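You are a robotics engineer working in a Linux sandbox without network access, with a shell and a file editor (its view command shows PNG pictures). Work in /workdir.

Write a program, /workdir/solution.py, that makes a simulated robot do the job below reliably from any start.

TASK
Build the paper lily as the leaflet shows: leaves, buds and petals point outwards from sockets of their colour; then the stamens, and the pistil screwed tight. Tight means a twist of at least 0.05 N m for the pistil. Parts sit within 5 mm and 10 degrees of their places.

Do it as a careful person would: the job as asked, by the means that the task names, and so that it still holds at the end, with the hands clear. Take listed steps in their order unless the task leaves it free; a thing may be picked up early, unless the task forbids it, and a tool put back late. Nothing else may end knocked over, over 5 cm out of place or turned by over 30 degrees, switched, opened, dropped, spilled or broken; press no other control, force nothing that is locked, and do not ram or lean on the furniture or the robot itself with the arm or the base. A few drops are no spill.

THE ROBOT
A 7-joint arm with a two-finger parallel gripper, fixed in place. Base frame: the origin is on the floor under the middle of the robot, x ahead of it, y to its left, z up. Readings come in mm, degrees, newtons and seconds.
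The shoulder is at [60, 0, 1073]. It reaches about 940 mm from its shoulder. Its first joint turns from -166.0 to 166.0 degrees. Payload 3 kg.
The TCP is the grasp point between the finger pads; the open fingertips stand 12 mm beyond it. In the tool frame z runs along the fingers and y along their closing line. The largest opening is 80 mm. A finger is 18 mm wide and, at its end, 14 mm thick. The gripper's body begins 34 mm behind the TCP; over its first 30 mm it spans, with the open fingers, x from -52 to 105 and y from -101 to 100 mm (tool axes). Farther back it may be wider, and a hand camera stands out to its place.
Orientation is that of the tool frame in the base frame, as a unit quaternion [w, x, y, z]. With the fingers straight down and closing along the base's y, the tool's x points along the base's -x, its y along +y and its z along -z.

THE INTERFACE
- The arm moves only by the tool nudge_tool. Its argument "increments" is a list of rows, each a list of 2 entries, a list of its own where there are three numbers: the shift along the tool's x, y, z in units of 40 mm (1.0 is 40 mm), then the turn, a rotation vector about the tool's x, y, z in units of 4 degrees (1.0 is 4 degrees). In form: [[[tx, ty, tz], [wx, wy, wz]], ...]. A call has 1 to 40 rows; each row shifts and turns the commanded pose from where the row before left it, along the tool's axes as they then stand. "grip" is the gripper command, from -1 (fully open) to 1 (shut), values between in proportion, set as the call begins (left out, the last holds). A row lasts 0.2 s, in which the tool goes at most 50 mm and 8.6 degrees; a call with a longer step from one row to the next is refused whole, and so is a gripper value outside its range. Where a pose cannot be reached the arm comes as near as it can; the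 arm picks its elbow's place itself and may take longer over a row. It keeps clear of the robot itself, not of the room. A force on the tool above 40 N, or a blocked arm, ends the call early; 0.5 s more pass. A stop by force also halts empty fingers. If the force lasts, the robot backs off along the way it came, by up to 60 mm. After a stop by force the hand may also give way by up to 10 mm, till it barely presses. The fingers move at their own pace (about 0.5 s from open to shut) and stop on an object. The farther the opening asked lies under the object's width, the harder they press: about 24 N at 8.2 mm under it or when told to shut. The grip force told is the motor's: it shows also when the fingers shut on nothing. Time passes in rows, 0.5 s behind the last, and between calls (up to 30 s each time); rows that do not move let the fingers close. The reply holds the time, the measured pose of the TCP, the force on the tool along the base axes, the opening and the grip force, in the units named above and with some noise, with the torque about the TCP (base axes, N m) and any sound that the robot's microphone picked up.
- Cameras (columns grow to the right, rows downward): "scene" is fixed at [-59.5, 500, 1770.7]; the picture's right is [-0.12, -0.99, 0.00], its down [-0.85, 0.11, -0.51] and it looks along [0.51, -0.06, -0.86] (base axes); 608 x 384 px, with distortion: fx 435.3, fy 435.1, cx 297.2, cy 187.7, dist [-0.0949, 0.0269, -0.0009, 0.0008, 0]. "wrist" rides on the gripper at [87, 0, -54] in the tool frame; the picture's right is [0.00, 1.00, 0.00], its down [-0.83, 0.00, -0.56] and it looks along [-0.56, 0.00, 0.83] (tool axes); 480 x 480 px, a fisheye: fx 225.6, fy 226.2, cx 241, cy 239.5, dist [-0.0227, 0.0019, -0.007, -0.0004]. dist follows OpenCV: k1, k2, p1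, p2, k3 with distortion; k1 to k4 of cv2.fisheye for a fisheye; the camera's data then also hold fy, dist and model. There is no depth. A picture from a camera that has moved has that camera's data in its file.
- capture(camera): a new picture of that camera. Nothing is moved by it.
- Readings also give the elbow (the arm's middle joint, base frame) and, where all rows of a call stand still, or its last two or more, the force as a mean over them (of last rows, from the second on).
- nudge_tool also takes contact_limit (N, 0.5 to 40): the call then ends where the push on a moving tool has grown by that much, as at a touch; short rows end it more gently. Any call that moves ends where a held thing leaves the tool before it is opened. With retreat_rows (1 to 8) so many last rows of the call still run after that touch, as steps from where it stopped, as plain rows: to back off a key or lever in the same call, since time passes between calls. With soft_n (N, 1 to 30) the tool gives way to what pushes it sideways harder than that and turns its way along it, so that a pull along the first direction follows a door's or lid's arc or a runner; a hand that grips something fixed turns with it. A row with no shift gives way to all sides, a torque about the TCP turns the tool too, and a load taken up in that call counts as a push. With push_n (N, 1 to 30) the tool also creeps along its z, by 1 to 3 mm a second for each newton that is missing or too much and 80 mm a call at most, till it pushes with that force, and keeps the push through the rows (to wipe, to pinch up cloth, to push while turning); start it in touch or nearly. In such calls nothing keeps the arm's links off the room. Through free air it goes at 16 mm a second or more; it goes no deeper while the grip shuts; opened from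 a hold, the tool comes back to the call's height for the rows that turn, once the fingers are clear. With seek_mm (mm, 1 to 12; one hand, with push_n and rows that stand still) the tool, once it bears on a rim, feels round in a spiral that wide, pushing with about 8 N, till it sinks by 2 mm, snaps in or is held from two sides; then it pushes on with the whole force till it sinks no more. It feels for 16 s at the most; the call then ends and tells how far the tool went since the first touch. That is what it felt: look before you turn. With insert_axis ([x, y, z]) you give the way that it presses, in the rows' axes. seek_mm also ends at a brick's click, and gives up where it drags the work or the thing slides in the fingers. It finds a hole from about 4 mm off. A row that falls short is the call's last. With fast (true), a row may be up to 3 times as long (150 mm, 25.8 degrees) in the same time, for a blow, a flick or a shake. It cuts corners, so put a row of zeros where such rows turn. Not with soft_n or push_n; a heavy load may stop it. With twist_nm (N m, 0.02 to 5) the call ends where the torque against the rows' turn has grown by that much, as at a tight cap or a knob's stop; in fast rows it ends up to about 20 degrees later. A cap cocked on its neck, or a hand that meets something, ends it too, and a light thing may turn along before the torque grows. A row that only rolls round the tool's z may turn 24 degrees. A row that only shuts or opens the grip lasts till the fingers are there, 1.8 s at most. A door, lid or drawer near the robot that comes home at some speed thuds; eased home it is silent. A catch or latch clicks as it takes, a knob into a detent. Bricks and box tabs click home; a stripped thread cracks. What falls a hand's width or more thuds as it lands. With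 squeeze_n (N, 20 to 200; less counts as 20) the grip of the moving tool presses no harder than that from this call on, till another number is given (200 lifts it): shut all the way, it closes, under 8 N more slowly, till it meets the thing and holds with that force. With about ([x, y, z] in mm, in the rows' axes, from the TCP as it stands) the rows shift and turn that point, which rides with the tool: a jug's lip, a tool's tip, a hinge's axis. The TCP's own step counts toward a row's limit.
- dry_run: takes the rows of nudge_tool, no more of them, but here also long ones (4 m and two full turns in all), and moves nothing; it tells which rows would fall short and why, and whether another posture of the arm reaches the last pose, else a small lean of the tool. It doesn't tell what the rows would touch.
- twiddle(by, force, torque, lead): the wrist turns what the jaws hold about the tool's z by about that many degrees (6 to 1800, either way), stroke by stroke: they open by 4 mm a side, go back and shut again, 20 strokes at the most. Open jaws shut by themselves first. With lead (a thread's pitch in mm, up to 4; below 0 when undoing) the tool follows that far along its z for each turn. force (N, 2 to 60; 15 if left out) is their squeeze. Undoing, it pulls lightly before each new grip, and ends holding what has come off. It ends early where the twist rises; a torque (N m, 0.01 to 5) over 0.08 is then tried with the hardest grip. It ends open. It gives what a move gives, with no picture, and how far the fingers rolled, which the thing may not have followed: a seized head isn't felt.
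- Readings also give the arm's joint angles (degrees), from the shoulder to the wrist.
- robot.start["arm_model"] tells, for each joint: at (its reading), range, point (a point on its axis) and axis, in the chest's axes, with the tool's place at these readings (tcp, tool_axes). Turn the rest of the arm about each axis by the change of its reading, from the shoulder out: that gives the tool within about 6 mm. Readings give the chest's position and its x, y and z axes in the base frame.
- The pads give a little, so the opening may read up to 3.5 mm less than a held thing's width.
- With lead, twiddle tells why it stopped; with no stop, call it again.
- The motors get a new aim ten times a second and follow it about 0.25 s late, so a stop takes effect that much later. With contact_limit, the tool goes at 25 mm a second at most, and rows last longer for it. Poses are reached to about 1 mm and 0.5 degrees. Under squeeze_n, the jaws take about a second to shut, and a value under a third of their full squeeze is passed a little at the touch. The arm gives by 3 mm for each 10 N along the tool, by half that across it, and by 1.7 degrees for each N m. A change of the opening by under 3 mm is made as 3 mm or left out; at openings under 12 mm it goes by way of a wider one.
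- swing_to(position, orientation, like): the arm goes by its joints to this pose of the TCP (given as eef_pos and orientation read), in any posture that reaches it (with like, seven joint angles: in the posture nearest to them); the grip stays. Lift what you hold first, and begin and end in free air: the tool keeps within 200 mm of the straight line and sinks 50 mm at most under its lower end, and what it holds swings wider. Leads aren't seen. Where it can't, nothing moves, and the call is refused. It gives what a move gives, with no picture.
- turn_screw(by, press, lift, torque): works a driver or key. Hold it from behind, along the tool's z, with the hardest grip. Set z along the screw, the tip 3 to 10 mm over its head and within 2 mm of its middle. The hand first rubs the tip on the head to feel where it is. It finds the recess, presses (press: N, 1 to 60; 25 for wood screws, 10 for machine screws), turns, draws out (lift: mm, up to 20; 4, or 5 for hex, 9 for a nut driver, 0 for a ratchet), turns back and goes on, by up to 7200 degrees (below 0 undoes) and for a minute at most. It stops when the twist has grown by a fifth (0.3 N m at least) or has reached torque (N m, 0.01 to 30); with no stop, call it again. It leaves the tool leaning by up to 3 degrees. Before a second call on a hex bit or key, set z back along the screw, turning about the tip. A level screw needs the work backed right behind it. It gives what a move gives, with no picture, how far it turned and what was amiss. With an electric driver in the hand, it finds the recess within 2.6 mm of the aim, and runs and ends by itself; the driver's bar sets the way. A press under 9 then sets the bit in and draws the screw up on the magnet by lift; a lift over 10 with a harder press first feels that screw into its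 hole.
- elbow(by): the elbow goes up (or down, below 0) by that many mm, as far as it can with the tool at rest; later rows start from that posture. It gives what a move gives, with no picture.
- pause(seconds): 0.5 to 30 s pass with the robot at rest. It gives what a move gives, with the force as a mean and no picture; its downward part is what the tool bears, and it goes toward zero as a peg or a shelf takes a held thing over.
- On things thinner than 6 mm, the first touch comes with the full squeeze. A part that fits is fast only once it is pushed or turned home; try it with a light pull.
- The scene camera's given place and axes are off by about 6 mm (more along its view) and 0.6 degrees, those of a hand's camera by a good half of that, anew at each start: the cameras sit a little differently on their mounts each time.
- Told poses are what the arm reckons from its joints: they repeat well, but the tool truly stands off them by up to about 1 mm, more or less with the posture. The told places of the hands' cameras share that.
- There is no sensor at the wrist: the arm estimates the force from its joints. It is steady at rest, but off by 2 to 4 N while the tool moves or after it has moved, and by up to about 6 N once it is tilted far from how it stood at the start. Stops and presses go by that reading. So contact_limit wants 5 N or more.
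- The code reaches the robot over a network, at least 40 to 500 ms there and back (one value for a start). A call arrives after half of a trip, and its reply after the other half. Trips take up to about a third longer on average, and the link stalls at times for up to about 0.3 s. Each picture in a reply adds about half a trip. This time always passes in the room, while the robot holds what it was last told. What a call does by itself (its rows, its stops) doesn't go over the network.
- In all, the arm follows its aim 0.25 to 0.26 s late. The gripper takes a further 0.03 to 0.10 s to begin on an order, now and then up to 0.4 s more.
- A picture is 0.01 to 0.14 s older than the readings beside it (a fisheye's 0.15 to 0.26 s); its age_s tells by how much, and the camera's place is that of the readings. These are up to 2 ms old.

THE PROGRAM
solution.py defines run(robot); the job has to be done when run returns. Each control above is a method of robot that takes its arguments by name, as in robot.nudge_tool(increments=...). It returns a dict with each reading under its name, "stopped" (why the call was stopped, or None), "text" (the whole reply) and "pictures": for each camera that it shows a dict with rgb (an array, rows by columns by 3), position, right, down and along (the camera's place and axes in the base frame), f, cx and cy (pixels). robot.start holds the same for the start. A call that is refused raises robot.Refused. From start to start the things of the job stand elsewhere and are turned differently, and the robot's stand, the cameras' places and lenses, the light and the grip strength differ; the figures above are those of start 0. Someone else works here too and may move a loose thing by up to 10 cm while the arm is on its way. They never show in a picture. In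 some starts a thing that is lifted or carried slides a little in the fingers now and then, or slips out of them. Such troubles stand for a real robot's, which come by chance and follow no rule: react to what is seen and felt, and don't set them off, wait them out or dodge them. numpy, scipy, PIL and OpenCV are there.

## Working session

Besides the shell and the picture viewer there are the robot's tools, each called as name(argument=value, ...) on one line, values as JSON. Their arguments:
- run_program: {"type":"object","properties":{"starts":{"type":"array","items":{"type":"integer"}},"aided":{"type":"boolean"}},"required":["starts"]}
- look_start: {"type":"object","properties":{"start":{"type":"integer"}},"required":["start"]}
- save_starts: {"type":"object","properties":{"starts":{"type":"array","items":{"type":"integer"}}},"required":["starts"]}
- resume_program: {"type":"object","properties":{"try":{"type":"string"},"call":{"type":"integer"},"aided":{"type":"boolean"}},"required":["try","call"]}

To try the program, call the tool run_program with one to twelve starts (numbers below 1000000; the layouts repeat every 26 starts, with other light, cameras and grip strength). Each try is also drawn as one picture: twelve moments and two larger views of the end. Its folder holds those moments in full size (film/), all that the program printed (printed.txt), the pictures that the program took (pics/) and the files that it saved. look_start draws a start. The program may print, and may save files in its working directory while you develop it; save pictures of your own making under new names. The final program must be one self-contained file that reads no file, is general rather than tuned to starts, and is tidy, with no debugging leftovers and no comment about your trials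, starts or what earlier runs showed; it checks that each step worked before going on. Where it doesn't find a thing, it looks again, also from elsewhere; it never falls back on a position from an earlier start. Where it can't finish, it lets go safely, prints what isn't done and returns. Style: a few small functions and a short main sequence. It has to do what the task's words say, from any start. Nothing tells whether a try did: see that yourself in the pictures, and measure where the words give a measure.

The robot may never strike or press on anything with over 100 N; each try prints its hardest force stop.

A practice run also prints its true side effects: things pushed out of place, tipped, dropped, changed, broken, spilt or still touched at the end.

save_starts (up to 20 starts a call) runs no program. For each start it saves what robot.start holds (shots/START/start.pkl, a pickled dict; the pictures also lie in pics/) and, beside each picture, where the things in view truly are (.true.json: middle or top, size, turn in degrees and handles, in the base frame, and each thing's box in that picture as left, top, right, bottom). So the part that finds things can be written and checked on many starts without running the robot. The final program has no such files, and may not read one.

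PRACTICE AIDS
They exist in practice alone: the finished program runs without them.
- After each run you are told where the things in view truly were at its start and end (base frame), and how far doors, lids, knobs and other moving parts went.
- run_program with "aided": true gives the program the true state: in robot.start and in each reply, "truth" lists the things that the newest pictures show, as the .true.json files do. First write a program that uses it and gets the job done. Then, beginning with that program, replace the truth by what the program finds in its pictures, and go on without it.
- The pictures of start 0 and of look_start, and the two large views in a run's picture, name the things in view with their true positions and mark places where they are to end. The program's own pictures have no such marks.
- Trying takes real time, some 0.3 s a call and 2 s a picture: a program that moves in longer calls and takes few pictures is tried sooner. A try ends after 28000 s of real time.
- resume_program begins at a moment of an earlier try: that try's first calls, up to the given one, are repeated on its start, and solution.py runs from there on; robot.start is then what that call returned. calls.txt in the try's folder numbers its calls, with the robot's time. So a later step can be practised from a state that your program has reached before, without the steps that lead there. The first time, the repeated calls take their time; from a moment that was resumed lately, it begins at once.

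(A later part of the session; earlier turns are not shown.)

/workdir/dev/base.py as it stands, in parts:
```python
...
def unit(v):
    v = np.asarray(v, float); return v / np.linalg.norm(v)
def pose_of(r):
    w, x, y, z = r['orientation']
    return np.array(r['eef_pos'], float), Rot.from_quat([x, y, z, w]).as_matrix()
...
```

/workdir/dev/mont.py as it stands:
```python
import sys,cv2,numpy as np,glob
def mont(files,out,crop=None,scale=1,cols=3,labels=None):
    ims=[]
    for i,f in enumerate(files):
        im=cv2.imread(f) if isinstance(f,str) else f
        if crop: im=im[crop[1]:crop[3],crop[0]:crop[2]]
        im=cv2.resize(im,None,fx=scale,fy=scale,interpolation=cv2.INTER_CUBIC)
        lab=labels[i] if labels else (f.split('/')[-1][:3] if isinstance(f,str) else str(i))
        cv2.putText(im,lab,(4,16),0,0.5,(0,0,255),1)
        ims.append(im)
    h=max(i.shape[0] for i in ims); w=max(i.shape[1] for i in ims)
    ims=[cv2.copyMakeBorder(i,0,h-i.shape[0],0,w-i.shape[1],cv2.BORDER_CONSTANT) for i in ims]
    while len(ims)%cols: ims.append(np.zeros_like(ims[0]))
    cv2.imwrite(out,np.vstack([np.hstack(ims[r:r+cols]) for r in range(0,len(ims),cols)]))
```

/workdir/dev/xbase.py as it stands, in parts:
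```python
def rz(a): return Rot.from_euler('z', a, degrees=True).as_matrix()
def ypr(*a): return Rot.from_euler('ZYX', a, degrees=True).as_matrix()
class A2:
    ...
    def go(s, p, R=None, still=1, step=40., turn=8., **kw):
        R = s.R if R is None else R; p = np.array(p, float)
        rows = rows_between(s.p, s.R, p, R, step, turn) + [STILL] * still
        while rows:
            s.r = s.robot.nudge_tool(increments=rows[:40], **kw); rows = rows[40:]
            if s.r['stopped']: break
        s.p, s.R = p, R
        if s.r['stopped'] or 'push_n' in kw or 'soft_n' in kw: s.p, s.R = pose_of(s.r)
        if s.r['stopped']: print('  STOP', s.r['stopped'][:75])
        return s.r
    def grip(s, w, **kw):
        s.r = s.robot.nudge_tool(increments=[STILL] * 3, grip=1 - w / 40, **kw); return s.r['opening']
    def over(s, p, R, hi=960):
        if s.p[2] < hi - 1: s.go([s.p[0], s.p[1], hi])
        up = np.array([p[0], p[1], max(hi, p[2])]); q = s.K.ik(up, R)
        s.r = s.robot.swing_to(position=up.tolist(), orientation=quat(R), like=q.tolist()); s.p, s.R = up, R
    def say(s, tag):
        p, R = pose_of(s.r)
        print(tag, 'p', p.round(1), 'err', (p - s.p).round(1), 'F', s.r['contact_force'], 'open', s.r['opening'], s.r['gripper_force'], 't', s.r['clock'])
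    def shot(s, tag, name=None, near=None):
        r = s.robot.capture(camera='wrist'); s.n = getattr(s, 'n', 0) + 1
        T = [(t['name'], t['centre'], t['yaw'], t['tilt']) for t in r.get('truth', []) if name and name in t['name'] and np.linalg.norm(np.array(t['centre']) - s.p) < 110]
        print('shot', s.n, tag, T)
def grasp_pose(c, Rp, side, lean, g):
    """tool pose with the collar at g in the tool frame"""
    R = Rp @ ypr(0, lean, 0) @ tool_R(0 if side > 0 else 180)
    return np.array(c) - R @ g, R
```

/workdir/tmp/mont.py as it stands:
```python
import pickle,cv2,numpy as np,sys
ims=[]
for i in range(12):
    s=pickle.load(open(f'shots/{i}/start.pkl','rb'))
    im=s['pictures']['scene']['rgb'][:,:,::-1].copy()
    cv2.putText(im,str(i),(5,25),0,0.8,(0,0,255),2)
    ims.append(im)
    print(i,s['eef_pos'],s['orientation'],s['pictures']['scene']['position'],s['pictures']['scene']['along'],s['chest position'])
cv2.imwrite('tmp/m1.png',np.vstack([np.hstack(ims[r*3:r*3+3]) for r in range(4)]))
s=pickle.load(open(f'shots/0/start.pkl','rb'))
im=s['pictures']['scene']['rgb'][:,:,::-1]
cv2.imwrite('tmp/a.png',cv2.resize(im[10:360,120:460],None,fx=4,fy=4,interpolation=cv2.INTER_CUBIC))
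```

```bash
cd /workdir; cat dev/fit.py; cat dev/cam.py; cat dev/data.py; cat tmp/t.py; cat py
```

```text
import sys; sys.path.insert(0,'/workdir/dev')
from cam import *
from mont import mont
def box(sx,sy,z0,z1): return np.array([[x*sx/2,y*sy/2,z] for x in(-1,1) for y in(-1,1) for z in(z0,z1)],float)
def lathe(prof,n=16):
    a=np.arange(n)*2*np.pi/n
    return np.array([[r*np.cos(t),r*np.sin(t),z] for z,r in prof for t in a])
def rod(a,b,prof,n=12):
    a=np.array(a,float); d=np.array(b)-a; L=np.linalg.norm(d); d=d/L
    u=np.cross(d,[0,1,0.01]); u/=np.linalg.norm(u)
    return lathe([(s*L,r) for s,r in prof],n)@np.array([u,np.cross(d,u),d])+a
S=np.array([0,.06,.14,.25,.37,.5,.62,.74,.84,.93,1])
def blade(p):
    x0,z0,L,a0,a1,a2,mid=p[:7]; w=np.r_[p[7:17],0.3]; k=np.r_[p[17:27],0]
    s=np.linspace(0,1,101); a=np.radians(a0+a1*s+a2*s*s)
    c=np.stack([np.r_[0,np.cumsum(np.cos((a[1:]+a[:-1])/2))]*L/100+x0,0*s,np.r_[0,np.cumsum(np.sin((a[1:]+a[:-1])/2))]*L/100+z0],1)
    i=np.round(S*100).astype(int); c=c[i]; n=np.stack([-np.sin(a[i]),0*S,np.cos(a[i])],1)
    G=np.stack([c+np.outer(w*t,[0,1,0])+n*(k*h)[:,None] for t,h in((-1,1),(-.5,mid),(0,0),(.5,mid),(1,1))],1)
    return [G[i:i+2,j:j+2].reshape(4,3) for i in range(10) for j in range(4)]
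def hub(h): return [box(h[0],h[1],-h[2]/2,h[2]/2),box(h[3],h[3],-h[2]/2-h[4],-h[2]/2)]
def petal(p): return hub(p[:5])+blade(p[5:])
HS=np.array([0,.06,.15,.28,.42,.56,.7,.82,.92,1])
def bud(p):
    h=p[:5]; x0,x1,z1,x2,z2,x3,z3,r=p[5:13]
    return hub(h)+[rod([x0,0,h[2]/2-1],[x1,0,z1],[(0,r),(1,r)]),rod([x1,0,z1],[x2,0,z2],[(0,r),(1,r)]),rod([x2,0,z2],[x3,0,z3],list(zip(HS,p[13:23])),20)]
def contour(pieces,cam,pose,labels=None,sp=2.5):
    """samples on the outline: vertex ids, weights, normals"""
    V=np.vstack(pieces)@pose[1].T+pose[0]; uv=cam.proj(V); K=4
    lo=np.floor(uv.min(0))-4; sz=np.minimum((uv.max(0)-lo+5)*K,2400).astype(int); mask=np.zeros(sz[::-1],np.uint8)
    o=np.r_[0,np.cumsum([len(p) for p in pieces])]; A=[];B=[];Lb=[]
    dep=[np.linalg.norm(V[o[k]:o[k+1]].mean(0)-cam.p) for k in range(len(pieces))]
    for k in np.argsort(dep)[::-1]:
        q=uv[o[k]:o[k+1]]; h=cv2.convexHull(q.astype(np.float32),returnPoints=False)[:,0]
        l=1 if labels is None else labels[k]
        cv2.fillConvexPoly(mask,np.round((q[h]-lo)*K*16).astype(np.int32),int(l),8,4); A.append(h+o[k]); B.append(np.roll(h,-1)+o[k]); Lb.append(np.full(len(h),l))
    A=np.concatenate(A);B=np.concatenate(B);Lb=np.concatenate(Lb); d=uv[B]-uv[A]; L=np.linalg.norm(d,axis=1)+1e-9
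    cum=np.r_[0,np.cumsum(L)]; s=np.arange(sp/2,cum[-1],sp); e=np.searchsorted(cum,s)-1; t=(s-cum[e])/L[e]
    n=np.stack([d[e,1],-d[e,0]],1)/L[e,None]; x=uv[A[e]]+d[e]*t[:,None]
    def at(z):
        z=np.clip(np.round((z-lo)*K).astype(int),0,sz-1); return mask[z[:,1],z[:,0]]
    ok=(at(x+.5*n)!=Lb[e])&(at(x+2*n)!=Lb[e])&(at(x-.3*n)==Lb[e])&(at(x-1.5*n)==Lb[e])
    return A[e][ok],B[e][ok],t[ok],n[ok],Lb[e][ok]
def search(img,x,n,R,prob=None):
    d=np.arange(-R-3,R+3.01,.5); P=(x[:,None]+n[:,None]*d[:,None]).astype(np.float32)
    I=cv2.remap(img,P[...,0],P[...,1],cv2.INTER_CUBIC)
    g=np.linalg.norm(I[:,7:-5]-I[:,5:-7],axis=2); dd=d[6:-6]; sc=g*np.exp(-.5*(dd/R)**2)
    if prob is not None:
        p=prob(I); sc=sc*(np.clip(p[:,2:-10]-p[:,10:-2],0,1)+.02)
    k=np.clip(sc.argmax(1),1,len(dd)-2); r=np.arange(len(x))
    for _ in range(2):
        k=np.clip(k+np.argmax(np.stack([g[r,k-1],g[r,k],g[r,k+1]]),0)-1,1,len(dd)-2)
    a,b,c=g[r,k-1],g[r,k],g[r,k+1]
    return dd[k]+np.clip(.25*(a-c)/np.minimum(a-2*b+c,-1e-6),-.5,.5),np.clip(sc.max(1)/8,0,1)
def mkpose(v): return v[:3],Rot.from_rotvec(v[3:6]).as_matrix()
def fit(model,p,insts,prior,Rs,free=True,labels=None,verbose=True,viewsd=.4):
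    """insts: list of [posevec,cams,prob]"""
    p=np.array(p,float); p0=p.copy(); nv=sum(len(i[1]) for i in insts); sh=np.zeros((nv,2))
    for R in Rs:
        pcs=model(p); obs=[]; k=0
        for ii,(v,cams,prob) in enumerate(insts):
            V=np.vstack(pcs)@mkpose(v)[1].T+v[:3]
            for c in cams:
                A,B,t,n,_=contour(pcs,c,mkpose(v),labels,1.5); x=c.proj(V[A]+(V[B]-V[A])*t[:,None])+sh[k]
                d,w=search(c.img.astype(np.float32),x,n,R,prob); obs.append((ii,c,A,B,t,n,x+n*d[:,None],w,k)); k+=1
        m=len(p) if free else 0
        def res(z):
            V0=np.vstack(model(z[:m]) if free else pcs); out=[]; s=z[m+6*len(insts):].reshape(-1,2)
            Vs=[V0@mkpose(z[m+6*i:m+6*i+6])[1].T+z[m+6*i:m+6*i+3] for i in range(len(insts))]
            for ii,c,A,B,t,n,y,w,k in obs:
                V=Vs[ii]; out.append(((c.proj(V[A]+(V[B]-V[A])*t[:,None])+s[k]-y)*n).sum(1))
            return np.concatenate(out),np.r_[prior(z[:m],p0) if free else [],s.ravel()/viewsd*2]
        z=np.r_[p[:m],np.concatenate([i[0] for i in insts]),sh.ravel()]; W=np.concatenate([o[7] for o in obs])
        for it in range(2):
            e,pr=res(z); J=np.stack([(np.concatenate(res(z+1e-4*u))-np.r_[e,pr])/1e-4 for u in np.eye(len(z))],1)
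            w=np.r_[np.sqrt(W/(1+(e/(.25*R))**2))/max(.3,.25*R),np.ones(len(pr))]
            z=z-np.linalg.lstsq(J*w[:,None],np.r_[e,pr]*w,rcond=None)[0]
        if free: p=z[:m]
        for i,I in enumerate(insts): I[0]=z[m+6*i:m+6*i+6]
        sh=z[m+6*len(insts):].reshape(-1,2)
    if verbose: print('med err',np.median(abs(e)).round(3),'in1',(abs(e)<1).mean().round(2),'shift rms',sh.std().round(2))
    return p
def show(pcs,v,cams,out,labels=None,cols=4,size=380):
    ims=[]
    for c in cams:
        V=np.vstack(pcs)@mkpose(v)[1].T+v[:3]; A,B,t,n,_=contour(pcs,c,mkpose(v),labels,1.5); x=c.proj(V[A]+(V[B]-V[A])*t[:,None])
        m=(x.min(0)+x.max(0))/2; K=size/((x.max(0)-x.min(0)).max()+14)
        im=cv2.warpAffine(c.img,np.array([[K,0,size/2-K*m[0]],[0,K,size/2-K*m[1]]]),(size,size),flags=cv2.INTER_CUBIC)
        for u in (x-m)*K+size/2: cv2.circle(im,(int(round(u[0])),int(round(u[1]))),1,(255,0,0),-1)
        ims.append(im)
    if out: mont(ims,out,cols=cols)
    return ims
def pv(p,yaw,pitch,roll): return np.r_[p,Rot.from_euler('ZYX',[yaw,pitch,roll],degrees=True).as_rotvec()]
def eul(v): return np.r_[v[:3],Rot.from_rotvec(v[3:]).as_euler('ZYX',degrees=True)].round(1)
def uvw(I):
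    L=np.log(np.maximum(I,0)+8); return L[...,2]-L[...,1],L[...,0]-L[...,1]
def greenish(I):
    u,v=uvw(I); return np.clip((-(v+1.65*u)-.15)/.3,0,1)
def rosy(I):
    u,v=uvw(I); return np.clip((u+.06)/.06,0,1)*np.clip((v+.3)/.12,0,1)
import numpy as np, cv2, json, glob
from scipy.spatial.transform import Rotation as Rot
from scipy.optimize import least_squares
class Cam:
    def __init__(s,d,img=None):
        s.d=d; s.p0=np.array(d['position'],float)
        R=np.column_stack([d['right'],d['down'],d['along']]); s.R0=Rot.from_matrix(R).as_matrix()
        s.f=np.array([d['f'],d['fy']]); s.c=np.array([d['cx'],d['cy']]); s.k=np.array(d['dist']); s.fish=d['model']=='fisheye'
        s.img=img; s.set(np.zeros(6))
    def set(s,m):
        s.p=s.p0+s.R0@m[:3]; s.R=s.R0@Rot.from_rotvec(np.radians(m[3:6])).as_matrix(); return s
    def proj(s,P):
        q=(np.asarray(P,float)-s.p)@s.R
        if s.fish:
            r=np.hypot(q[...,0],q[...,1])+1e-9; t=np.arctan2(r,q[...,2]); t2=t*t
            k=s.k; td=t*(1+t2*(k[0]+t2*(k[1]+t2*(k[2]+t2*k[3]))))
            return q[...,:2]*(td/r)[...,None]*s.f+s.c
        x=q[...,0]/q[...,2]; y=q[...,1]/q[...,2]; r2=x*x+y*y; k=s.k
        g=1+r2*(k[0]+r2*(k[1]+r2*k[4]))
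        return np.stack([x*g+2*k[2]*x*y+k[3]*(r2+2*x*x),y*g+k[2]*(r2+2*y*y)+2*k[3]*x*y],-1)*s.f+s.c
    def rays(s,uv):
        m=(np.asarray(uv,float)-s.c)/s.f
        if s.fish:
            td=np.hypot(m[...,0],m[...,1])+1e-9; t=td.copy(); k=s.k
            for _ in range(12):
                t2=t*t; t=td/(1+t2*(k[0]+t2*(k[1]+t2*(k[2]+t2*k[3]))))
            q=np.concatenate([m*(np.sin(t)/td)[...,None],np.cos(t)[...,None]],-1)
        else:
            u=cv2.undistortPoints(m.reshape(-1,1,2),np.eye(3),s.k).reshape(m.shape)
            q=np.concatenate([u,np.ones(u.shape[:-1]+(1,))],-1); q/=np.linalg.norm(q,axis=-1,keepdims=True)
        return q@s.R.T
    def onz(s,uv,z):
        d=s.rays(uv); return s.p+d*((z-s.p[2])/d[...,2])[...,None]
def load(f):
    return Cam(json.load(open(f[:-4]+'.json')),cv2.imread(f))
def tri(cams,uvs):
    A=np.zeros((3,3)); b=np.zeros(3)
    for c,u in zip(cams,uvs):
        d=c.rays(np.array(u,float)); M=np.eye(3)-np.outer(d,d); A+=M; b+=M@c.p
    return np.linalg.solve(A,b)
def ba(cams,verbose=True,maxd=450):
    sift=cv2.SIFT_create(contrastThreshold=0.02); F=[]
    for c in cams:
        g=cv2.resize(cv2.cvtColor(c.img,cv2.COLOR_BGR2GRAY),None,fx=2,fy=2,interpolation=cv2.INTER_CUBIC)
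        m=np.zeros(g.shape,np.uint8); cv2.circle(m,(480,480),400,255,-1); m[600:]=0
        k,d=sift.detectAndCompute(g,m); F.append(((np.array([x.pt for x in k])-0.25+0.5)/2-0.5,d))
    M=[]; bf=cv2.BFMatcher()
    for i in range(len(cams)):
        for j in range(i):
            if np.linalg.norm(cams[i].p-cams[j].p)<25: continue
            mm=[(a.queryIdx,a.trainIdx) for a,b in bf.knnMatch(F[i][1],F[j][1],k=2) if a.distance<0.7*b.distance]
            if len(mm)<8: continue
            mm=np.array(mm); M.append((i,j,F[i][0][mm[:,0]],F[j][0][mm[:,1]]))
    def epi(i,j,u,v):
        a=cams[i].rays(u); b=cams[j].rays(v); t=cams[j].p-cams[i].p; n=np.cross(a,b); nn=np.linalg.norm(n,axis=1)+1e-9
        s1=np.einsum('ij,ij->i',np.cross(t,b),n)/nn**2; s2=np.einsum('ij,ij->i',np.cross(t,a),n)/nn**2
        return (n@t)/nn/np.hypot(s1,s2)*225,s1,s2
    M2=[]
    for i,j,u,v in M:
        e,s1,s2=epi(i,j,u,v); ok=(abs(e)<8)&(s1>60)&(s2>60)&(s1<maxd)&(s2<maxd)
        if ok.sum()>=6: M2.append((i,j,u[ok],v[ok]))
    def res(x):
        for k,c in enumerate(cams): c.set(x[:6]+x[6+6*k:12+6*k])
        return np.concatenate([epi(*m)[0]/0.25 for m in M2]+[x[:6]/[4,4,4,.4,.4,.4],(x[6:].reshape(-1,6)/[.2,.2,.2,.04,.04,.04]).ravel()])
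    r=least_squares(res,np.zeros(6+6*len(cams)),loss='soft_l1',max_nfev=30); e=res(r.x)
    if verbose:
        C=np.linalg.inv(r.jac.T@r.jac)
        print('n',sum(len(m[2]) for m in M2),'mount',r.x[:6].round(2),'sd',np.sqrt(np.diag(C))[:6].round(2),'med',np.median(abs(e))*.25)
        print('perview rms',r.x[6:].reshape(-1,6).std(0).round(3))
    return r.x
from fit import *
f4=sorted(glob.glob('runs/004_start10/pics/*wrist.png'))[8:]
c4=[load(x) for x in f4]; x=np.load('tmp/ba004.npy')
for k,c in enumerate(c4): c.set(x[:6])
f3=sorted(glob.glob('runs/003_start0/pics/*wrist.png'))
c3=[load(x) for x in f3]; x3=np.load('tmp/ba003.npy')
for k,c in enumerate(c3): c.set(x3[:6])
from data import *
import pickle
# pad model from the two calibrated runs: the camera in the tool frame
def pads(p,op=80):
    hx,y0,y1,z0,z1,c,b=p
    prof=[(-hx,z0),(hx,z0),(hx,z1-c),(hx-c,z1),(-hx+c,z1),(-hx,z1-c)]
    zc=(z0+z1)/2
    P=np.array([[x,y,z] for x,z in prof for y in (y0+b,y1)]+[[x*(1-b*.6/hx),y0,zc+(z-zc)*(1-b*.6/hx)] for x,z in prof])
    return [(P+[0,op/2,0])*[1,s,1] for s in(1,-1)]
def toolcam(c,f,p,q):
    R=Rot.from_quat(q[1:]+q[:1]).as_matrix(); c.p=R.T@(c.p-p); c.R=R.T@c.R; return c
def dark(I): return np.clip((110-I.mean(-1))/30,0,1)
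s0=pickle.load(open('shots/0/start.pkl','rb')); s10=pickle.load(open('shots/10/start.pkl','rb'))
out=[]
for s,n,m,avg in((s0,0,x3[:6],f3[1:]),(s10,10,x[:6],f4)):
    c=load(f'shots/{n}/pics/000_wrist.png').set(m); c.img=np.mean([cv2.imread(k) for k in avg],0).astype(np.uint8)
    R=np.array(s['arm_model']['tool_axes']).T; c.p=R.T@(c.p-s['eef_pos']); c.R=R.T@c.R; print(c.p.round(2),c.R[:,2].round(4))
    out.append(c)
I=[[np.zeros(6),[c],dark] for c in out]
p=np.array([8.8,0,9.5,-5.6,12.2,2.5,1.2])
p=fit(pads,p,I,lambda p,p0:(p-p0)/[.2,.1,.5,.3,.1,1,1],[3,2,2,1.5,1.5],viewsd=.001)
print(p.round(2),[eul(i[0]) for i in I])
ims=[]
for i,c in zip(I,out):
    for k in (0,1): ims+=show(pads(p)[k:k+1],i[0],[c],None,size=330)
mont(ims,'tmp/a.png',cols=4)
for n in range(13):
    s=pickle.load(open(f'shots/{n}/start.pkl','rb')); c=load(f'shots/{n}/pics/000_wrist.png'); R=np.array(s['arm_model']['tool_axes']).T; c.p=R.T@(c.p-s['eef_pos']); c.R=R.T@c.R
    J=[[np.zeros(6),[c],dark]]; fit(pads,p,J,None,[12,8,5,3,2,1.5,1.5],free=False,viewsd=.001,verbose=False)
    print(n,c.p.round(1),c.R[:,2].round(3),c.f,c.c,(J[0][0][:3]@c.R).round(1),np.degrees(J[0][0][3:]@c.R).round(1))
#!/bin/bash
cd /workdir; PYTHONPATH=$PYTHONPATH:/workdir/dev OMP_NUM_THREADS=1 OPENBLAS_NUM_THREADS=1 exec python3 "$@"
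```

```bash
cd /workdir; cat dev/e4.py; echo ------; cat dev/e3.py; echo -----; cat dev/mont.py; ls shots/10 shots/10/pics; cat shots/10/pics/000_wrist.true.json | head -80; cat runs/005_start10/printed.txt | tail -50
```

```text
def run(robot):
    a = A2(robot); S = np.array([568., 431, 740]); yaw = 70
    a.grip(80)
    # camera straight over sockets, close
    for T, az, tilt, d, off in ((S + rz(yaw+150) @ [18, 0, 113], 220, 0, 52, [-.15,0,1]), (S + rz(yaw+90) @ [21, 0, 106], 160, 0, 58, [-.1,0,1]), (np.array([247.5, 393.2, 748]), 146+45, 22, 60, [-.6,0,.8])):
        R = tool_R(az, tilt); p = T - R @ (CAM + unit(off) * d)
        a.over(p, R); a.go(p, still=3); a.shot('close')
    Rp = ypr(-33.9, 20, .5); c = np.array([247.5, 393.2, 754.5])
    a.go([a.p[0], a.p[1], 900]); a.grip(24)
    p, R = grasp_pose(c, Rp, -1, -10, [-4, 0, 8])
    a.over(p, R); a.go(p - R[:, 2] * 25); a.go(p, step=10, still=2); a.say('at')
    a.grip(0); a.go(p + [0, 0, 60], step=15, still=2); a.say('up'); a.shot('up', 'pink')
    Rs = rz(yaw + 90); seat = S + Rs @ [21, 0, 106.5 + 3.1]
    p, R = grasp_pose(seat, Rs, -1, -10, [-4, 0, 8])
    a.over(p, R); a.go(p + [0, 0, 15], still=3); a.say('above'); a.shot('above', 'pink')
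    for dx in (0, 1, -1, 2, -2):
      for dy in (0, 1, -1):
        o = Rs @ [dx, dy, 0]
        a.go(p + o + [0, 0, 14], still=2)
        r = a.go(p + o + [0, 0, 3], step=1.5, contact_limit=5, still=0); print(dx, dy, (Rs.T @ (pose_of(r)[0] - p)).round(1))
        a.go([a.p[0], a.p[1], p[2] + 14])
    a.shot('end', 'pink')
    a.go(p + Rs @ [1.5, 1.5, 13], still=2)
    r = a.go(a.p, still=3, push_n=8, seek_mm=4, insert_axis=(a.R.T @ [0, 0, -1]).tolist()); print(r['text']); print((Rs.T @ (pose_of(r)[0] - p)).round(1))
    a.shot('seek', 'pink')
    a.grip(14); a.shot('open', 'pink'); a.go(a.p + [0, 0, 30], still=2); a.shot('left', 'pink')
------
def run(robot):
    a = A2(robot); S = np.array([568., 431, 740]); yaw = 70
    top = S + [0, 0, 138]
    a.grip(0)
    R = tool_R(225)
    for name, q in (('tip', [0, 3, 12]), ('tip edge x7', [9, 3, 12]), ('tip x13', [13.5, 3, 12]),('tip y15', [0, 15, 12]), ('side box', [-42, 0, -42]), ('bracket', [55, 0, -85]), ('camera', [100, 0, -46]), ('body', [0, 70, -34]), ('body x', [23, 60, -34])):
        p = top - R @ q
        a.go([a.p[0], a.p[1], 1000]); a.go([p[0], p[1], 1000], R); a.go(p + [0, 0, 14], still=3)
        r = a.go(p - [0, 0, 12], step=1.2, contact_limit=5, still=0)
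        print(name, 'stud top in tool frame', (R.T @ (top - pose_of(r)[0])).round(1), r['contact_force'])
    # pink petal
    Rp = ypr(-33.9, 20, .5); c = np.array([247.5, 393.2, 754.5])
    a.go([a.p[0], a.p[1], 1000]); a.grip(24)
    p, R = grasp_pose(c, Rp, -1, -10, [-4, 0, 8])
    a.over(p, R); a.go(p - R[:, 2] * 25); a.go(p, step=10, still=2); a.say('at'); a.shot('pre', 'pink')
    a.grip(0); a.say('shut'); a.shot('shut', 'pink'); a.go(p + [0, 0, 60], step=15, still=2); a.say('up'); a.shot('up', 'pink')
    Rs = rz(yaw + 90); seat = S + Rs @ [21, 0, 106.5 + 3.1]
    p, R = grasp_pose(seat, Rs, -1, -10, [-4, 0, 8])
    a.over(p, R); a.go(p + [0, 0, 15], still=3); a.say('above'); a.shot('above', 'pink')
    for h in (11, 8, 6, 4, 2):
        r = a.go(p + [0, 0, h], step=1, contact_limit=5, still=2); a.say(h); a.shot(h, 'pink')
        if r['stopped']: break
    a.grip(16); a.shot('open', 'pink'); a.go(a.p + [0, 0, 30], still=2); a.shot('left', 'pink')
    a.go(a.p + [0, 0, 60], still=2)
-----
import sys,cv2,numpy as np,glob
def mont(files,out,crop=None,scale=1,cols=3,labels=None):
    ims=[]
    for i,f in enumerate(files):
        im=cv2.imread(f) if isinstance(f,str) else f
        if crop: im=im[crop[1]:crop[3],crop[0]:crop[2]]
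        im=cv2.resize(im,None,fx=scale,fy=scale,interpolation=cv2.INTER_CUBIC)
        lab=labels[i] if labels else (f.split('/')[-1][:3] if isinstance(f,str) else str(i))
        cv2.putText(im,lab,(4,16),0,0.5,(0,0,255),1)
        ims.append(im)
    h=max(i.shape[0] for i in ims); w=max(i.shape[1] for i in ims)
    ims=[cv2.copyMakeBorder(i,0,h-i.shape[0],0,w-i.shape[1],cv2.BORDER_CONSTANT) for i in ims]
    while len(ims)%cols: ims.append(np.zeros_like(ims[0]))
    cv2.imwrite(out,np.vstack([np.hstack(ims[r:r+cols]) for r in range(0,len(ims),cols)]))
shots/10:
pics
start.pkl

shots/10/pics:
000_scene.json
000_scene.png
000_scene.true.json
000_wrist.json
000_wrist.png
000_wrist.true.json
{"time_s": 0.0, "things": [{"name": "flower stand", "centre": [568.0, 431.0, 809.0], "size": [136.0, 136.0, 138.0], "yaw": 70.0, "tilt": 0, "foot_top_z": [740.0, 878.0], "box": [253, 229, 317, 305]}, {"name": "paper leaf", "centre": [410.0, 529.0, 745.0], "size": [112.0, 31.0, 40.0], "yaw": 45.0, "tilt": 17, "foot_top_z": [709.0, 781.0], "box": [324, 167, 356, 210]}, {"name": "paper leaf", "centre": [147.0, 749.0, 745.0], "size": [112.0, 31.0, 40.0], "yaw": 179.0, "tilt": 17, "foot_top_z": [709.0, 781.0], "box": [405, 54, 462, 132]}, {"name": "paper leaf", "centre": [487.0, 320.0, 745.0], "size": [112.0, 31.0, 40.0], "yaw": -41.0, "tilt": 17, "foot_top_z": [709.0, 781.0], "box": [215, 202, 255, 242]}, {"name": "paper bud", "centre": [635.0, 71.0, 773.0], "size": [87.0, 18.0, 50.0], "yaw": 47.0, "tilt": 4, "foot_top_z": [744.0, 801.0], "box": [118, 270, 146, 299]}, {"name": "paper bud", "centre": [797.0, -8.0, 747.0], "size": [87.0, 18.0, 50.0], "yaw": 129.0, "tilt": 81, "foot_top_z": [734.0, 760.0]}, {"name": "pink petal", "centre": [285.0, 368.0, 745.0], "size": [100.0, 44.0, 40.0], "yaw":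 -34.0, "tilt": 19, "foot_top_z": [709.0, 780.0], "box": [242, 91, 286, 142]}, {"name": "pink petal", "centre": [374.0, 830.0, 745.0], "size": [100.0, 44.0, 40.0], "yaw": -77.0, "tilt": 19, "foot_top_z": [709.0, 780.0], "box": [427, 178, 456, 204]}, {"name": "pink petal", "centre": [154.0, 510.0, 751.0], "size": [100.0, 44.0, 40.0], "yaw": 50.0, "tilt": 16, "foot_top_z": [716.0, 785.0], "box": [321, 32, 373, 82]}, {"name": "red petal", "centre": [471.0, 214.0, 746.0], "size": [96.0, 52.0, 52.0], "yaw": -107.0, "tilt": 48, "foot_top_z": [695.0, 796.0], "box": [155, 214, 205, 230]}, {"name": "red petal", "centre": [650.0, 255.0, 756.0], "size": [96.0, 52.0, 52.0], "yaw": -131.0, "tilt": 13, "foot_top_z": [719.0, 792.0], "box": [188, 277, 224, 298]}, {"name": "red petal", "centre": [884.0, 281.0, 746.0], "size": [96.0, 52.0, 52.0], "yaw": -27.0, "tilt": 48, "foot_top_z": [695.0, 796.0], "box": [219, 325, 233, 345]}, {"name": "stamen ring", "centre": [387.0, 273.0, 766.0], "size": [47.0, 46.0, 52.0], "yaw": -122.0, "tilt": 0, "foot_top_z": [740.0, 792.0], "box": [187, 169, 216, 197]}, {"name": "pistil", "centre": [594.0, 101.0, 783.0], "size": [16.0, 16.0, 68.0], "yaw": -133.0, "tilt": 0, "foot_top_z": [749.0, 817.0], "box": [128, 263, 145, 288]}, {"name": "peg board", "centre": [212.0, 566.0, 750.0], "size": [230.0, 210.0, 21.0], "yaw": -45.0, "tilt": 0, "foot_top_z": [740.0, 761.0], "box": [272, 1, 446, 189]}]}  STOP stopped in row 15: the force on the tool changed by as much as was asked; the commanded pose now lies on the row's line, as far along as the tool got
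tip stud top in tool frame [-0.2  2.5 12.4] [3.0, -3.1, 0.6]
  STOP stopped in row 14: the force on the tool changed by as much as was asked; the commanded pose now lies on the row's line, as far along as the tool got
tip edge x7 stud top in tool frame [ 9.6  3.4 12.2] [1.6, 0.6, -0.1]
tip x13 stud top in tool frame [13.6  2.7 -0.5] [0.3, -0.6, 1.4]
  STOP stopped in row 15: the force on the tool changed by as much as was asked; the commanded pose now lies on the row's line, as far along as the tool got
tip y15 stud top in tool frame [ 0.  14.4 12.4] [1.8, -0.2, -0.6]
  STOP stopped in row 18: the force on the tool changed by as much as was asked; the commanded pose now lies on the row's line, as far along as the tool got
side box stud top in tool frame [-41.6   0.2 -45. ] [-0.4, -2.3, 0.7]
  STOP stopped in row 9: the force on the tool changed by as much as was asked; the commanded pose now lies on the row's line, as far along as the tool got
bracket stud top in tool frame [ 53.9   0.3 -78. ] [0.2, -1.0, 0.1]
  STOP stopped in row 22: the force on the tool changed by as much as was asked; the commanded pose now lies on the row's line, as far along as the tool got
camera stud top in tool frame [100.8  -1.  -55.6] [2.3, -1.6, -1.6]
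  STOP stopped in row 15: the force on the tool changed by as much as was asked; the commanded pose now lies on the row's line, as far along as the tool got
body stud top in tool frame [ -0.1  70.7 -34.7] [0.0, -1.2, 0.4]
body x stud top in tool frame [ 22.1  60.2 -46.9] [1.0, -0.5, -1.7]
at p [245.  394.5 763.2] err [-0.3 -0.1  0.1] F [1.2, -1.1, -2.0] open 24.0 0.0 t 88.6
shot 1 pre [('pink petal', [285.0, 368.0, 745.0], -34.0, 19)]
shut p [245.1 394.4 763.8] err [-0.2 -0.2  0.7] F [1.2, -1.2, 0.3] open 8.1 30.2 t 90.0
shot 2 shut [('pink petal', [285.0, 367.0, 745.0], -34.0, 19)]
up p [244.9 394.1 823.2] err [-0.4 -0.5  0.1] F [1.1, -1.8, -0.2] open 8.1 30.3 t 91.9
shot 3 up [('pink petal', [285.0, 367.0, 804.0], -34.0, 19)]
above p [553.  436.4 871.8] err [-0.3  0.   0. ] F [1.6, -0.7, -1.7] open 8.1 30.3 t 101.1
shot 4 above [('pink petal', [504.0, 455.0, 871.0], 160.0, 1)]
11 p [552.9 436.5 868. ] err [-0.4  0.1  0.2] F [1.8, 0.4, -0.3] open 8.1 29.8 t 102.9
shot 5 11 [('pink petal', [504.0, 455.0, 867.0], 160.0, 1)]
  STOP stopped in row 4: the force on the tool changed by as much as was asked; the commanded pose now lies on the row's line, as far along as the tool got
8 p [553.  436.4 868. ] err [0. 0. 0.] F [1.7, 0.0, -0.2] open 8.1 29.6 t 104.3
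shot 6 8 [('pink petal', [504.0, 454.0, 867.0], 160.0, 1)]
shot 7 open [('pink petal', [526.0, 446.0, 807.0], 160.0, 79)]
shot 8 left [('pink petal', [526.0, 446.0, 807.0], 160.0, 79)]
```

View /workdir/start0/pics/000_scene.png

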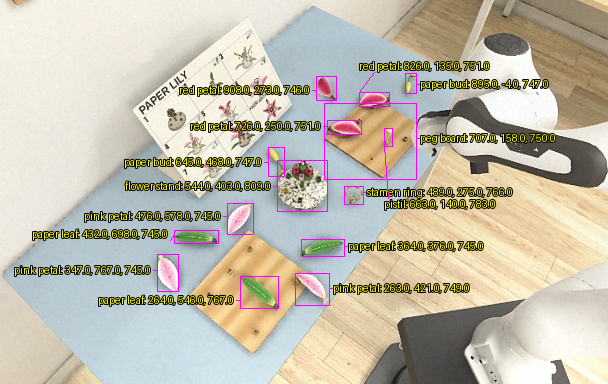

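```bash
cd /workdir; tail -32 runs/005_start10/calls.txt | cut -c1-220; cat runs/006_start10/printed.txt | cut -c1-400 | tail -60
```

```text
29 61.0 s nudge_tool
30 62.7 s nudge_tool
31 64.3 s nudge_tool
32 66.2 s nudge_tool
33 69.8 s nudge_tool
34 71.4 s nudge_tool
35 72.4 s nudge_tool
36 74.3 s nudge_tool
37 79.3 s nudge_tool
38 81.0 s nudge_tool
39 82.4 s nudge_tool
40 85.3 s swing_to
41 87.1 s nudge_tool
42 88.6 s nudge_tool
43 88.7 s capture
44 90.0 s nudge_tool
45 90.1 s capture
46 91.9 s nudge_tool
47 91.9 s capture
48 93.5 s nudge_tool
49 99.2 s swing_to
50 101.1 s nudge_tool
51 101.1 s capture
52 102.9 s nudge_tool
53 103.0 s capture
54 104.3 s nudge_tool
55 104.4 s capture
56 105.8 s nudge_tool
57 105.8 s capture
58 107.0 s nudge_tool
59 107.1 s capture
60 108.4 s nudge_tool
shot 1 close []
shot 2 close []
shot 3 close []
at p [245.3 394.6 763.1] err [-0.  0.  0.] F [2.0, -1.5, -0.5] open 23.5 0.1 t 27.0
up p [245.3 394.8 823.2] err [-0.   0.2  0.1] F [2.2, -0.6, -1.9] open 9.7 29.3 t 30.1
shot 4 up [('pink petal', [287.0, 368.0, 806.0], -36.0, 29)]
above p [552.9 436.4 871.3] err [-0.4  0.  -0.5] F [0.4, -0.7, 0.3] open 9.7 30.3 t 39.2
shot 5 above [('pink petal', [503.0, 453.0, 872.0], 159.0, 24)]
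  STOP stopped in row 6: the force on the tool changed by as much as was asked; th
0 0 [ 0.  -0.1 10.8]
  STOP stopped in row 5: the force on the tool changed by as much as was asked; th
0 1 [ 0.1  1.2 10.9]
  STOP stopped in row 5: the force on the tool changed by as much as was asked; th
0 -1 [ 0.  -1.1 10.9]
  STOP stopped in row 5: the force on the tool changed by as much as was asked; th
1 0 [ 1.1  0.4 10.8]
  STOP stopped in row 5: the force on the tool changed by as much as was asked; th
1 1 [ 0.8 -0.1 10.9]
  STOP stopped in row 5: the force on the tool changed by as much as was asked; th
1 -1 [ 1.2  0.1 11.1]
  STOP stopped in row 4: the force on the tool changed by as much as was asked; th
-1 0 [-0.6 -0.4 10.8]
  STOP stopped in row 6: the force on the tool changed by as much as was asked; th
-1 1 [-1.9  1.3 10.4]
  STOP stopped in row 6: the force on the tool changed by as much as was asked; th
-1 -1 [-0.2 -1.2 10.9]
  STOP stopped in row 5: the force on the tool changed by as much as was asked; th
2 0 [ 1.5  0.1 11.2]
  STOP stopped in row 4: the force on the tool changed by as much as was asked; th
2 1 [ 2.5  0.2 12.3]
  STOP stopped in row 4: the force on the tool changed by as much as was asked; th
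2 -1 [ 1.8 -0.4 12.3]
  STOP stopped in row 4: the force on the tool changed by as much as was asked; th
-2 0 [-1.5 -0.3 11.9]
  STOP stopped in row 7: the force on the tool changed by as much as was asked; th
-2 1 [-3.5  1.  10.1]
  STOP stopped in row 5: the force on the tool changed by as much as was asked; th
-2 -1 [-0.3 -0.5 11.9]
shot 6 end [('pink petal', [505.0, 454.0, 874.0], 160.0, 8)]
  STOP stopped in row 4: it sank and bears again, or is held from two sides; the c
clock: 103.1
eef_pos: [544.6, 437.1, 859.6]
orientation: [-0.013, 0.981, -0.175, -0.083]
contact_force: [-0.8, -0.1, 0.7]
mean force: [0.18, -0.59, 6.07]
ft_torque: [0.05, 0.06, -0.18]
opening: 7.9
gripper_force: 30.0
joint angles: [35.2, 35.7, 5.9, 98.9, 6.2, 50.7, -123.9]
elbow: [260.0, 151.0, 1282.0]
joints allow a turn about the tool's z of: [270.0, -120.0]
the tool went since the first touch: [-6.9, 1.6, -9.3]
chest position: [-0.0, 0.2, 1072.9]
chest axes: [[1.0, 0.0, 0.0], [0.0, 1.0, 0.0], [0.0, 0.0, 1.0]]
stopped in row 4: it sank and bears again, or is held from two sides; the commanded pose is now the measured one
[8.4 2.3 2.8]
shot 7 seek [('pink petal', [496.0, 455.0, 863.0], 160.0, 8)]
shot 8 open []
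shot 9 left []
```

```bash
cd /workdir; cat > dev/e6.py <<'E'
def run(robot):
    a = A2(robot); S = np.array([568., 431, 740]); yaw = 70
    Rs = rz(yaw + 90); seat = S + Rs @ [21, 0, 106.5 + 3.1]
    p, R = grasp_pose(seat, Rs, -1, -10, [-4, 0, 8])
    def rel(r): return (Rs.T @ (pose_of(r)[0] - p)).round(1)
    for dx, dy in ((-1.6,0),(-1,0),(-.5,0),(-2.2,0),(-2.8,0),(-1.6,.6),(-1.6,-.6),(-1.6,1.2),(-1.6,-1.2),(0,0),(-3.4,0),(-1.6,1.8),(-1.6,-1.8),(.6,0)):
        o = Rs @ [dx, dy, 0]
        a.go(p + o + [0, 0, 13], R, still=2); b = rel(a.r)
        r = a.go(p + o + [0, 0, 3], step=1.5, contact_limit=10, still=2); print(dx, dy, b, rel(r), r['contact_force'], r.get('mean force'), r['opening'])
        a.shot('in', 'pink')
        a.go([a.p[0], a.p[1], p[2] + 14], step=3)
    a.shot('end', 'pink')
E
cat dev/base.py dev/xbase.py dev/e6.py > solution.py
```

```text
(no output)
```

resume_program(try="005_start10", call=51, aided=true)

```text
start 10: the program ran to its end; ended at 162 s after 57 calls; force stops 0; side effects: lily outer is still touched; picture: runs/009_start10/film.png
truly, at the start (base frame, mm): flower stand middle [568.0, 431.0, 809.0], turned 70.0 degrees; paper leaf middle [410.0, 529.0, 745.0], turned 45.0 degrees; paper leaf middle [147.0, 749.0, 745.0], turned 179.0 degrees; paper leaf middle [487.0, 320.0, 745.0], turned -41.0 degrees; paper bud middle [635.0, 71.0, 773.0], turned 47.0 degrees; paper bud middle [797.0, -8.0, 747.0], turned 129.0 degrees; pink petal middle [285.0, 368.0, 745.0], turned -34.0 degrees; pink petal middle [374.0, 830.0, 745.0], turned -77.0 degrees; pink petal middle [154.0, 510.0, 751.0], turned 50.0 degrees; red petal middle [471.0, 214.0, 746.0], turned -107.0 degrees; red petal middle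 [650.0, 255.0, 756.0], turned -131.0 degrees; red petal middle [884.0, 281.0, 746.0], turned -27.0 degrees; stamen ring middle [387.0, 273.0, 766.0], turned -122.0 degrees; pistil middle [594.0, 101.0, 783.0], turned -133.0 degrees; peg board middle [212.0, 566.0, 750.0], turned -45.0 degrees
truly, at the end (base frame, mm): flower stand middle [568.0, 431.0, 809.0], turned 70.0 degrees; paper leaf middle [410.0, 529.0, 745.0], turned 45.0 degrees; paper leaf middle [147.0, 749.0, 745.0], turned 179.0 degrees; paper leaf middle [487.0, 320.0, 745.0], turned -41.0 degrees; paper bud middle [635.0, 71.0, 773.0], turned 47.0 degrees; paper bud middle [797.0, -8.0, 747.0], turned 129.0 degrees; pink petal middle [503.0, 455.0, 869.0], turned 160.0 degrees; pink petal middle [374.0, 830.0, 745.0], turned -77.0 degrees; pink petal middle [154.0, 510.0, 751.0], turned 50.0 degrees; red petal middle [471.0, 214.0, 746.0], turned -107.0 degrees; red petal middle [650.0, 255.0, 756.0], turned -131.0 degrees; red petal middle [884.0, 281.0, 746.0], turned -27.0 degrees; stamen ring middle [387.0, 273.0, 766.0], turned -122.0 degrees; pistil middle [594.0, 101.0, 783.0], turned -133.0 degrees; leaflet middle [647.0, 681.0, 873.0], turned -38.0 degrees; peg board middle [636.0, 124.0, 750.0], turned -43.0 degrees
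[-1.  -0.3 10. ] [2.2, -2.1, 1.7] None 8.1
shot 3 in [('pink petal', [505.0, 454.0, 865.0], 160.0, 1)]
  STOP stopped in row 7: the force on the tool changed by as much as was asked; th
-2.2 0 [-1.7  0.2 12.8] [-1.6  0.4  9.9] [1.0, -2.2, 1.0] None 8.1
shot 4 in [('pink petal', [505.0, 454.0, 865.0], 160.0, 1)]
  STOP stopped in row 7: the force on the tool changed by as much as was asked; th
-2.8 0 [-2.2 -0.2 12.2] [-2.  -0.   9.7] [0.7, -1.4, 1.0] None 8.1
shot 5 in [('pink petal', [506.0, 454.0, 865.0], 160.0, 1)]
  STOP stopped in row 7: the force on the tool changed by as much as was asked; th
-1.6 0.6 [-2.1 -0.2 13.2] [-1.5  0.5  9.8] [0.7, -1.1, -0.1] None 8.1
shot 6 in [('pink petal', [505.0, 453.0, 865.0], 160.0, 1)]
  STOP stopped in row 7: the force on the tool changed by as much as was asked; th
-1.6 -0.6 [-1.7 -1.1 12. ] [-1.4 -0.7  9.9] [-0.2, -0.9, -0.2] None 8.1
shot 7 in [('pink petal', [505.0, 454.0, 865.0], 160.0, 1)]
  STOP stopped in row 7: the force on the tool changed by as much as was asked; th
-1.6 1.2 [-2.3  1.5 12.7] [-2.1  1.5  9.9] [-0.1, -0.8, -0.9] None 8.1
shot 8 in [('pink petal', [506.0, 452.0, 865.0], 160.0, 1)]
  STOP stopped in row 7: the force on the tool changed by as much as was asked; th
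-1.6 -1.2 [-1.3 -0.9 12.4] [-1.3 -1.1  9.9] [-0.1, -1.7, 0.5] None 8.1
shot 9 in [('pink petal', [506.0, 455.0, 865.0], 160.0, 1)]
  STOP stopped in row 7: the force on the tool changed by as much as was asked; th
0 0 [-0.  -0.3 13. ] [-0.7 -0.3 10. ] [2.3, -0.9, 0.1] None 8.1
shot 10 in [('pink petal', [505.0, 454.0, 865.0], 160.0, 1)]
  STOP stopped in row 7: the force on the tool changed by as much as was asked; th
-3.4 0 [-1.9  0.1 12.5] [-1.8  0.2  9.8] [-2.4, -2.1, -0.4] None 8.1
shot 11 in [('pink petal', [506.0, 453.0, 865.0], 160.0, 1)]
  STOP stopped in row 7: the force on the tool changed by as much as was asked; th
-1.6 1.8 [-2.5  0.7 12.1] [-1.9  1.4 10.1] [0.6, -2.5, -0.2] None 8.1
shot 12 in [('pink petal', [505.0, 452.0, 866.0], 160.0, 1)]
  STOP stopped in row 7: the force on the tool changed by as much as was asked; th
-1.6 -1.8 [-1.8 -1.5 12.2] [-1.9 -1.2 10.1] [1.0, -1.8, 0.0] None 8.1
shot 13 in [('pink petal', [506.0, 455.0, 865.0], 160.0, 1)]
  STOP stopped in row 6: the force on the tool changed by as much as was asked; th
0.6 0 [ 0.9 -0.9 12.4] [ 1.  -0.7 11.3] [0.7, -0.4, 0.2] None 8.1
shot 14 in [('pink petal', [503.0, 455.0, 867.0], 160.0, 1)]
shot 15 end [('pink petal', [503.0, 455.0, 869.0], 160.0, 1)]
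```

```bash
cd /workdir; python3 - <<'E'
s=open('dev/xbase.py').read()
s=s.replace("""        s.p, s.R = p, R
        if s.r['stopped'] or 'push_n' in kw or 'soft_n' in kw: s.p, s.R = pose_of(s.r)
        if s.r['stopped']: print('  STOP', s.r['stopped'][:75])""","""        p0 = s.p; s.p, s.R = p, R
        if s.r['stopped'] and "row's line" in s.r['stopped']:
            d = unit(p - p0); s.p = p0 + d * (d @ (pose_of(s.r)[0] - p0))
        elif s.r['stopped'] or 'push_n' in kw or 'soft_n' in kw: s.p, s.R = pose_of(s.r); print('  STOP', s.r['stopped'])""")
open('dev/xbase.py','w').write(s)
E
cat > dev/e6.py <<'E'
def run(robot):
    a = A2(robot); S = np.array([568., 431, 740]); yaw = 70
    Rp = ypr(-33.9, 20, .5); c = np.array([247.5, 393.2, 754.5]); g = [-4, 0, 9]; lean = 18
    a.grip(24)
    p, R = grasp_pose(c, Rp, -1, lean, g)
    a.over(p + [0, 0, 25], R); a.go(p + [0, 0, 25]); a.go(p, step=10, still=2); a.say('at'); a.shot('pre', 'pink')
    a.grip(0); a.say('shut'); a.go(p + [0, 0, 60], step=15, still=2); a.say('up'); a.shot('up', 'pink')
    Rs = rz(yaw + 90); seat = S + Rs @ [21, 0, 106.5 + 3.1]
    p, R = grasp_pose(seat, Rs, -1, lean, g)
    a.over(p, R); a.go(p + [0, 0, 15], still=3); a.say('above'); a.shot('above', 'pink')
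    def rel(r): return (Rs.T @ (pose_of(r)[0] - p)).round(1)
    for dx, dy in [(x,0) for x in (-1.5,-.8,0,.8,1.6,-2.2,-3,-3.8)]+[(-1,y) for y in (.8,1.6,2.4,-.8,-1.6,-2.4)]+[(-1,0)]:
        o = Rs @ [dx, dy, 0]
        a.go(p + o + [0, 0, 13.5], R, still=2); b = rel(a.r)
        r = a.go(p + o + [0, 0, 0], step=1.5, contact_limit=7, still=0); print(dx, dy, b, rel(r), r['contact_force'], r['opening'])
        if (dx, dy) != (-1, 0): a.go([a.p[0], a.p[1], p[2] + 14], step=3)
    a.shot('end', 'pink')
    a.grip(14); a.shot('open', 'pink'); a.go(a.p + [0, 0, 30], still=2); a.shot('left', 'pink')
    a.grip(0)
    p, R = grasp_pose(seat + [0, 0, 3.1], Rs, -1, 0, [-6, 0, 12.2])
    a.go(p + [0, 0, 20], R); a.go(p + [0, 0, 9], still=2)
    r = a.go(p - [0, 0, 3], step=1.5, contact_limit=7, still=0); print(rel(r)); a.shot('push7', 'pink')
    r = a.go(p - [0, 0, 6], step=1.5, contact_limit=15, still=0); print(rel(r)); a.shot('push15', 'pink'); print(r['text'])
    a.go(a.p + [0, 0, 30], still=2); a.shot('left', 'pink')
E
cat dev/base.py dev/xbase.py dev/e6.py > solution.py
```

```text
(no output)
```

run_program(starts=[10], aided=true)

```text
start 10: the program ran to its end; ended at 104 s after 70 calls; force stops 1, the hardest at 40 N; side effects: none; picture: runs/010_start10/film.png
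truly, at the start (base frame, mm): flower stand middle [568.0, 431.0, 809.0], turned 70.0 degrees; paper leaf middle [410.0, 529.0, 745.0], turned 45.0 degrees; paper leaf middle [147.0, 749.0, 745.0], turned 179.0 degrees; paper leaf middle [487.0, 320.0, 745.0], turned -41.0 degrees; paper bud middle [635.0, 71.0, 773.0], turned 47.0 degrees; paper bud middle [797.0, -8.0, 747.0], turned 129.0 degrees; pink petal middle [285.0, 368.0, 745.0], turned -34.0 degrees; pink petal middle [374.0, 830.0, 745.0], turned -77.0 degrees; pink petal middle [154.0, 510.0, 751.0], turned 50.0 degrees; red petal middle [471.0, 214.0, 746.0], turned -107.0 degrees; red petal middle [650.0, 255.0, 756.0], turned -131.0 degrees; red petal middle [884.0, 281.0, 746.0], turned -27.0 degrees; stamen ring middle [387.0, 273.0, 766.0], turned -122.0 degrees; pistil middle [594.0, 101.0, 783.0], turned -133.0 degrees; peg board middle [212.0, 566.0, 750.0], turned -45.0 degrees
truly, at the end (base frame, mm): flower stand middle [568.0, 431.0, 809.0], turned 70.0 degrees; paper leaf middle [410.0, 529.0, 745.0], turned 45.0 degrees; paper leaf middle [147.0, 749.0, 745.0], turned 179.0 degrees; paper leaf middle [487.0, 320.0, 745.0], turned -41.0 degrees; paper bud middle [635.0, 71.0, 773.0], turned 47.0 degrees; paper bud middle [797.0, -8.0, 747.0], turned 129.0 degrees; pink petal middle [287.0, 366.0, 745.0], turned -34.0 degrees; pink petal middle [374.0, 830.0, 745.0], turned -77.0 degrees; pink petal middle [154.0, 510.0, 751.0], turned 50.0 degrees; red petal middle [471.0, 214.0, 746.0], turned -107.0 degrees; red petal middle [650.0, 255.0, 756.0], turned -131.0 degrees; red petal middle [884.0, 281.0, 746.0], turned -27.0 degrees; stamen ring middle [387.0, 273.0, 766.0], turned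 -122.0 degrees; pistil middle [594.0, 101.0, 783.0], turned -133.0 degrees; leaflet middle [647.0, 681.0, 873.0], turned -38.0 degrees; peg board middle [636.0, 124.0, 750.0], turned -43.0 degrees
at p [249.3 391.7 763.9] err [-0.1 -0.1 -0.2] F [2.8, -2.3, -1.5] open 24.4 0.0 t 6.6
shot 1 pre [('pink petal', [285.0, 368.0, 745.0], -34.0, 19)]
shut p [249.3 392.1 764.4] err [-0.1  0.3  0.3] F [3.1, -2.3, -1.6] open 11.0 0.1 t 7.5
up p [248.9 391.8 824.1] err [-0.5  0.   0. ] F [1.3, -1.2, -2.7] open 11.0 0.1 t 9.3
shot 2 up [('pink petal', [287.0, 366.0, 745.0], -34.0, 19)]
above p [549.2 437.7 874.5] err [-0.  -0.1  0.1] F [-0.7, 0.9, -0.7] open 11.0 0.0 t 17.0
shot 3 above []
-1.5 0 [-1.6  0.3 14. ] [-1.5 -0.3  6. ] [-0.7, -0.7, 0.7] 11.0
-0.8 0 [-0.5  0.1 12.5] [-0.5 -0.3  5.6] [-0.5, -0.9, 2.5] 11.0
0 0 [ 0.9 -0.3 13.2] [ 1.1 -0.5  5. ] [-0.3, -0.1, 1.7] 11.0
0.8 0 [ 1.2  0.  13.4] [1.6 0.2 4.7] [0.4, -1.2, 0.1] 11.0
1.6 0 [ 2.6 -0.2 13.3] [ 3.  -0.   4.2] [1.5, -0.8, -0.1] 11.0
-2.2 0 [-1.3  0.3 12.9] [-1.2 -0.1  5.9] [0.1, -1.9, -0.1] 11.0
-3 0 [-1.  -0.  13.1] [-0.9 -0.4  5.7] [-1.7, -2.2, -0.1] 11.0
-3.8 0 [-2.  -0.3 13. ] [-1.5 -0.2  5.8] [-0.8, -1.4, -1.1] 11.0
-1 0.8 [ 0.9  0.9 13.2] [0.8 0.4 5.3] [-0.6, -0.9, 0.1] 11.0
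-1 1.6 [ 1.8  1.3 13.3] [1.3 1.1 4.9] [0.0, -1.0, -0.6] 11.0
-1 2.4 [ 1.3  1.8 13.8] [2.  1.7 4.9] [-0.6, -1.3, 0.7] 11.0
-1 -0.8 [ 1.7 -1.  13.4] [ 1.7 -1.1  5. ] [0.5, -1.4, 1.3] 11.0
-1 -1.6 [ 2.6 -1.4 13.9] [ 2.4 -1.4  4.6] [0.0, -1.0, 0.3] 11.0
-1 -2.4 [ 2.4 -2.7 12.6] [ 2.4 -2.6  4.8] [-0.7, 0.0, 1.3] 11.0
-1 0 [ 3.2 -0.1 13.1] [ 3.2 -0.6  4.4] [-1.1, -0.1, 0.6] 11.0
shot 4 end []
shot 5 open []
shot 6 left []
[4.3 0.2 0.5]
shot 7 push7 []
[4.3 0.2 0.3]
shot 8 push15 []
clock: 102.8
eef_pos: [549.8, 437.4, 865.2]
orientation: [-0.002, 0.985, -0.172, 0.002]
contact_force: [-2.2, -3.5, 12.0]
ft_torque: [-0.09, 0.22, -0.16]
opening: 0.0
gripper_force: 22.7
joint angles: [29.5, 34.2, 13.5, 102.7, -11.0, 44.0, -111.6]
elbow: [263.0, 137.1, 1289.1]
joints allow a turn about the tool's z of: [270.0, -120.0]
chest position: [-0.3, -0.0, 1072.9]
chest axes: [[1.0, 0.0, 0.0003], [0.0, 1.0, 0.0002], [-0.0003, -0.0002, 1.0]]
stops so far: 1, the hardest at 40 N
shot 9 left []
```

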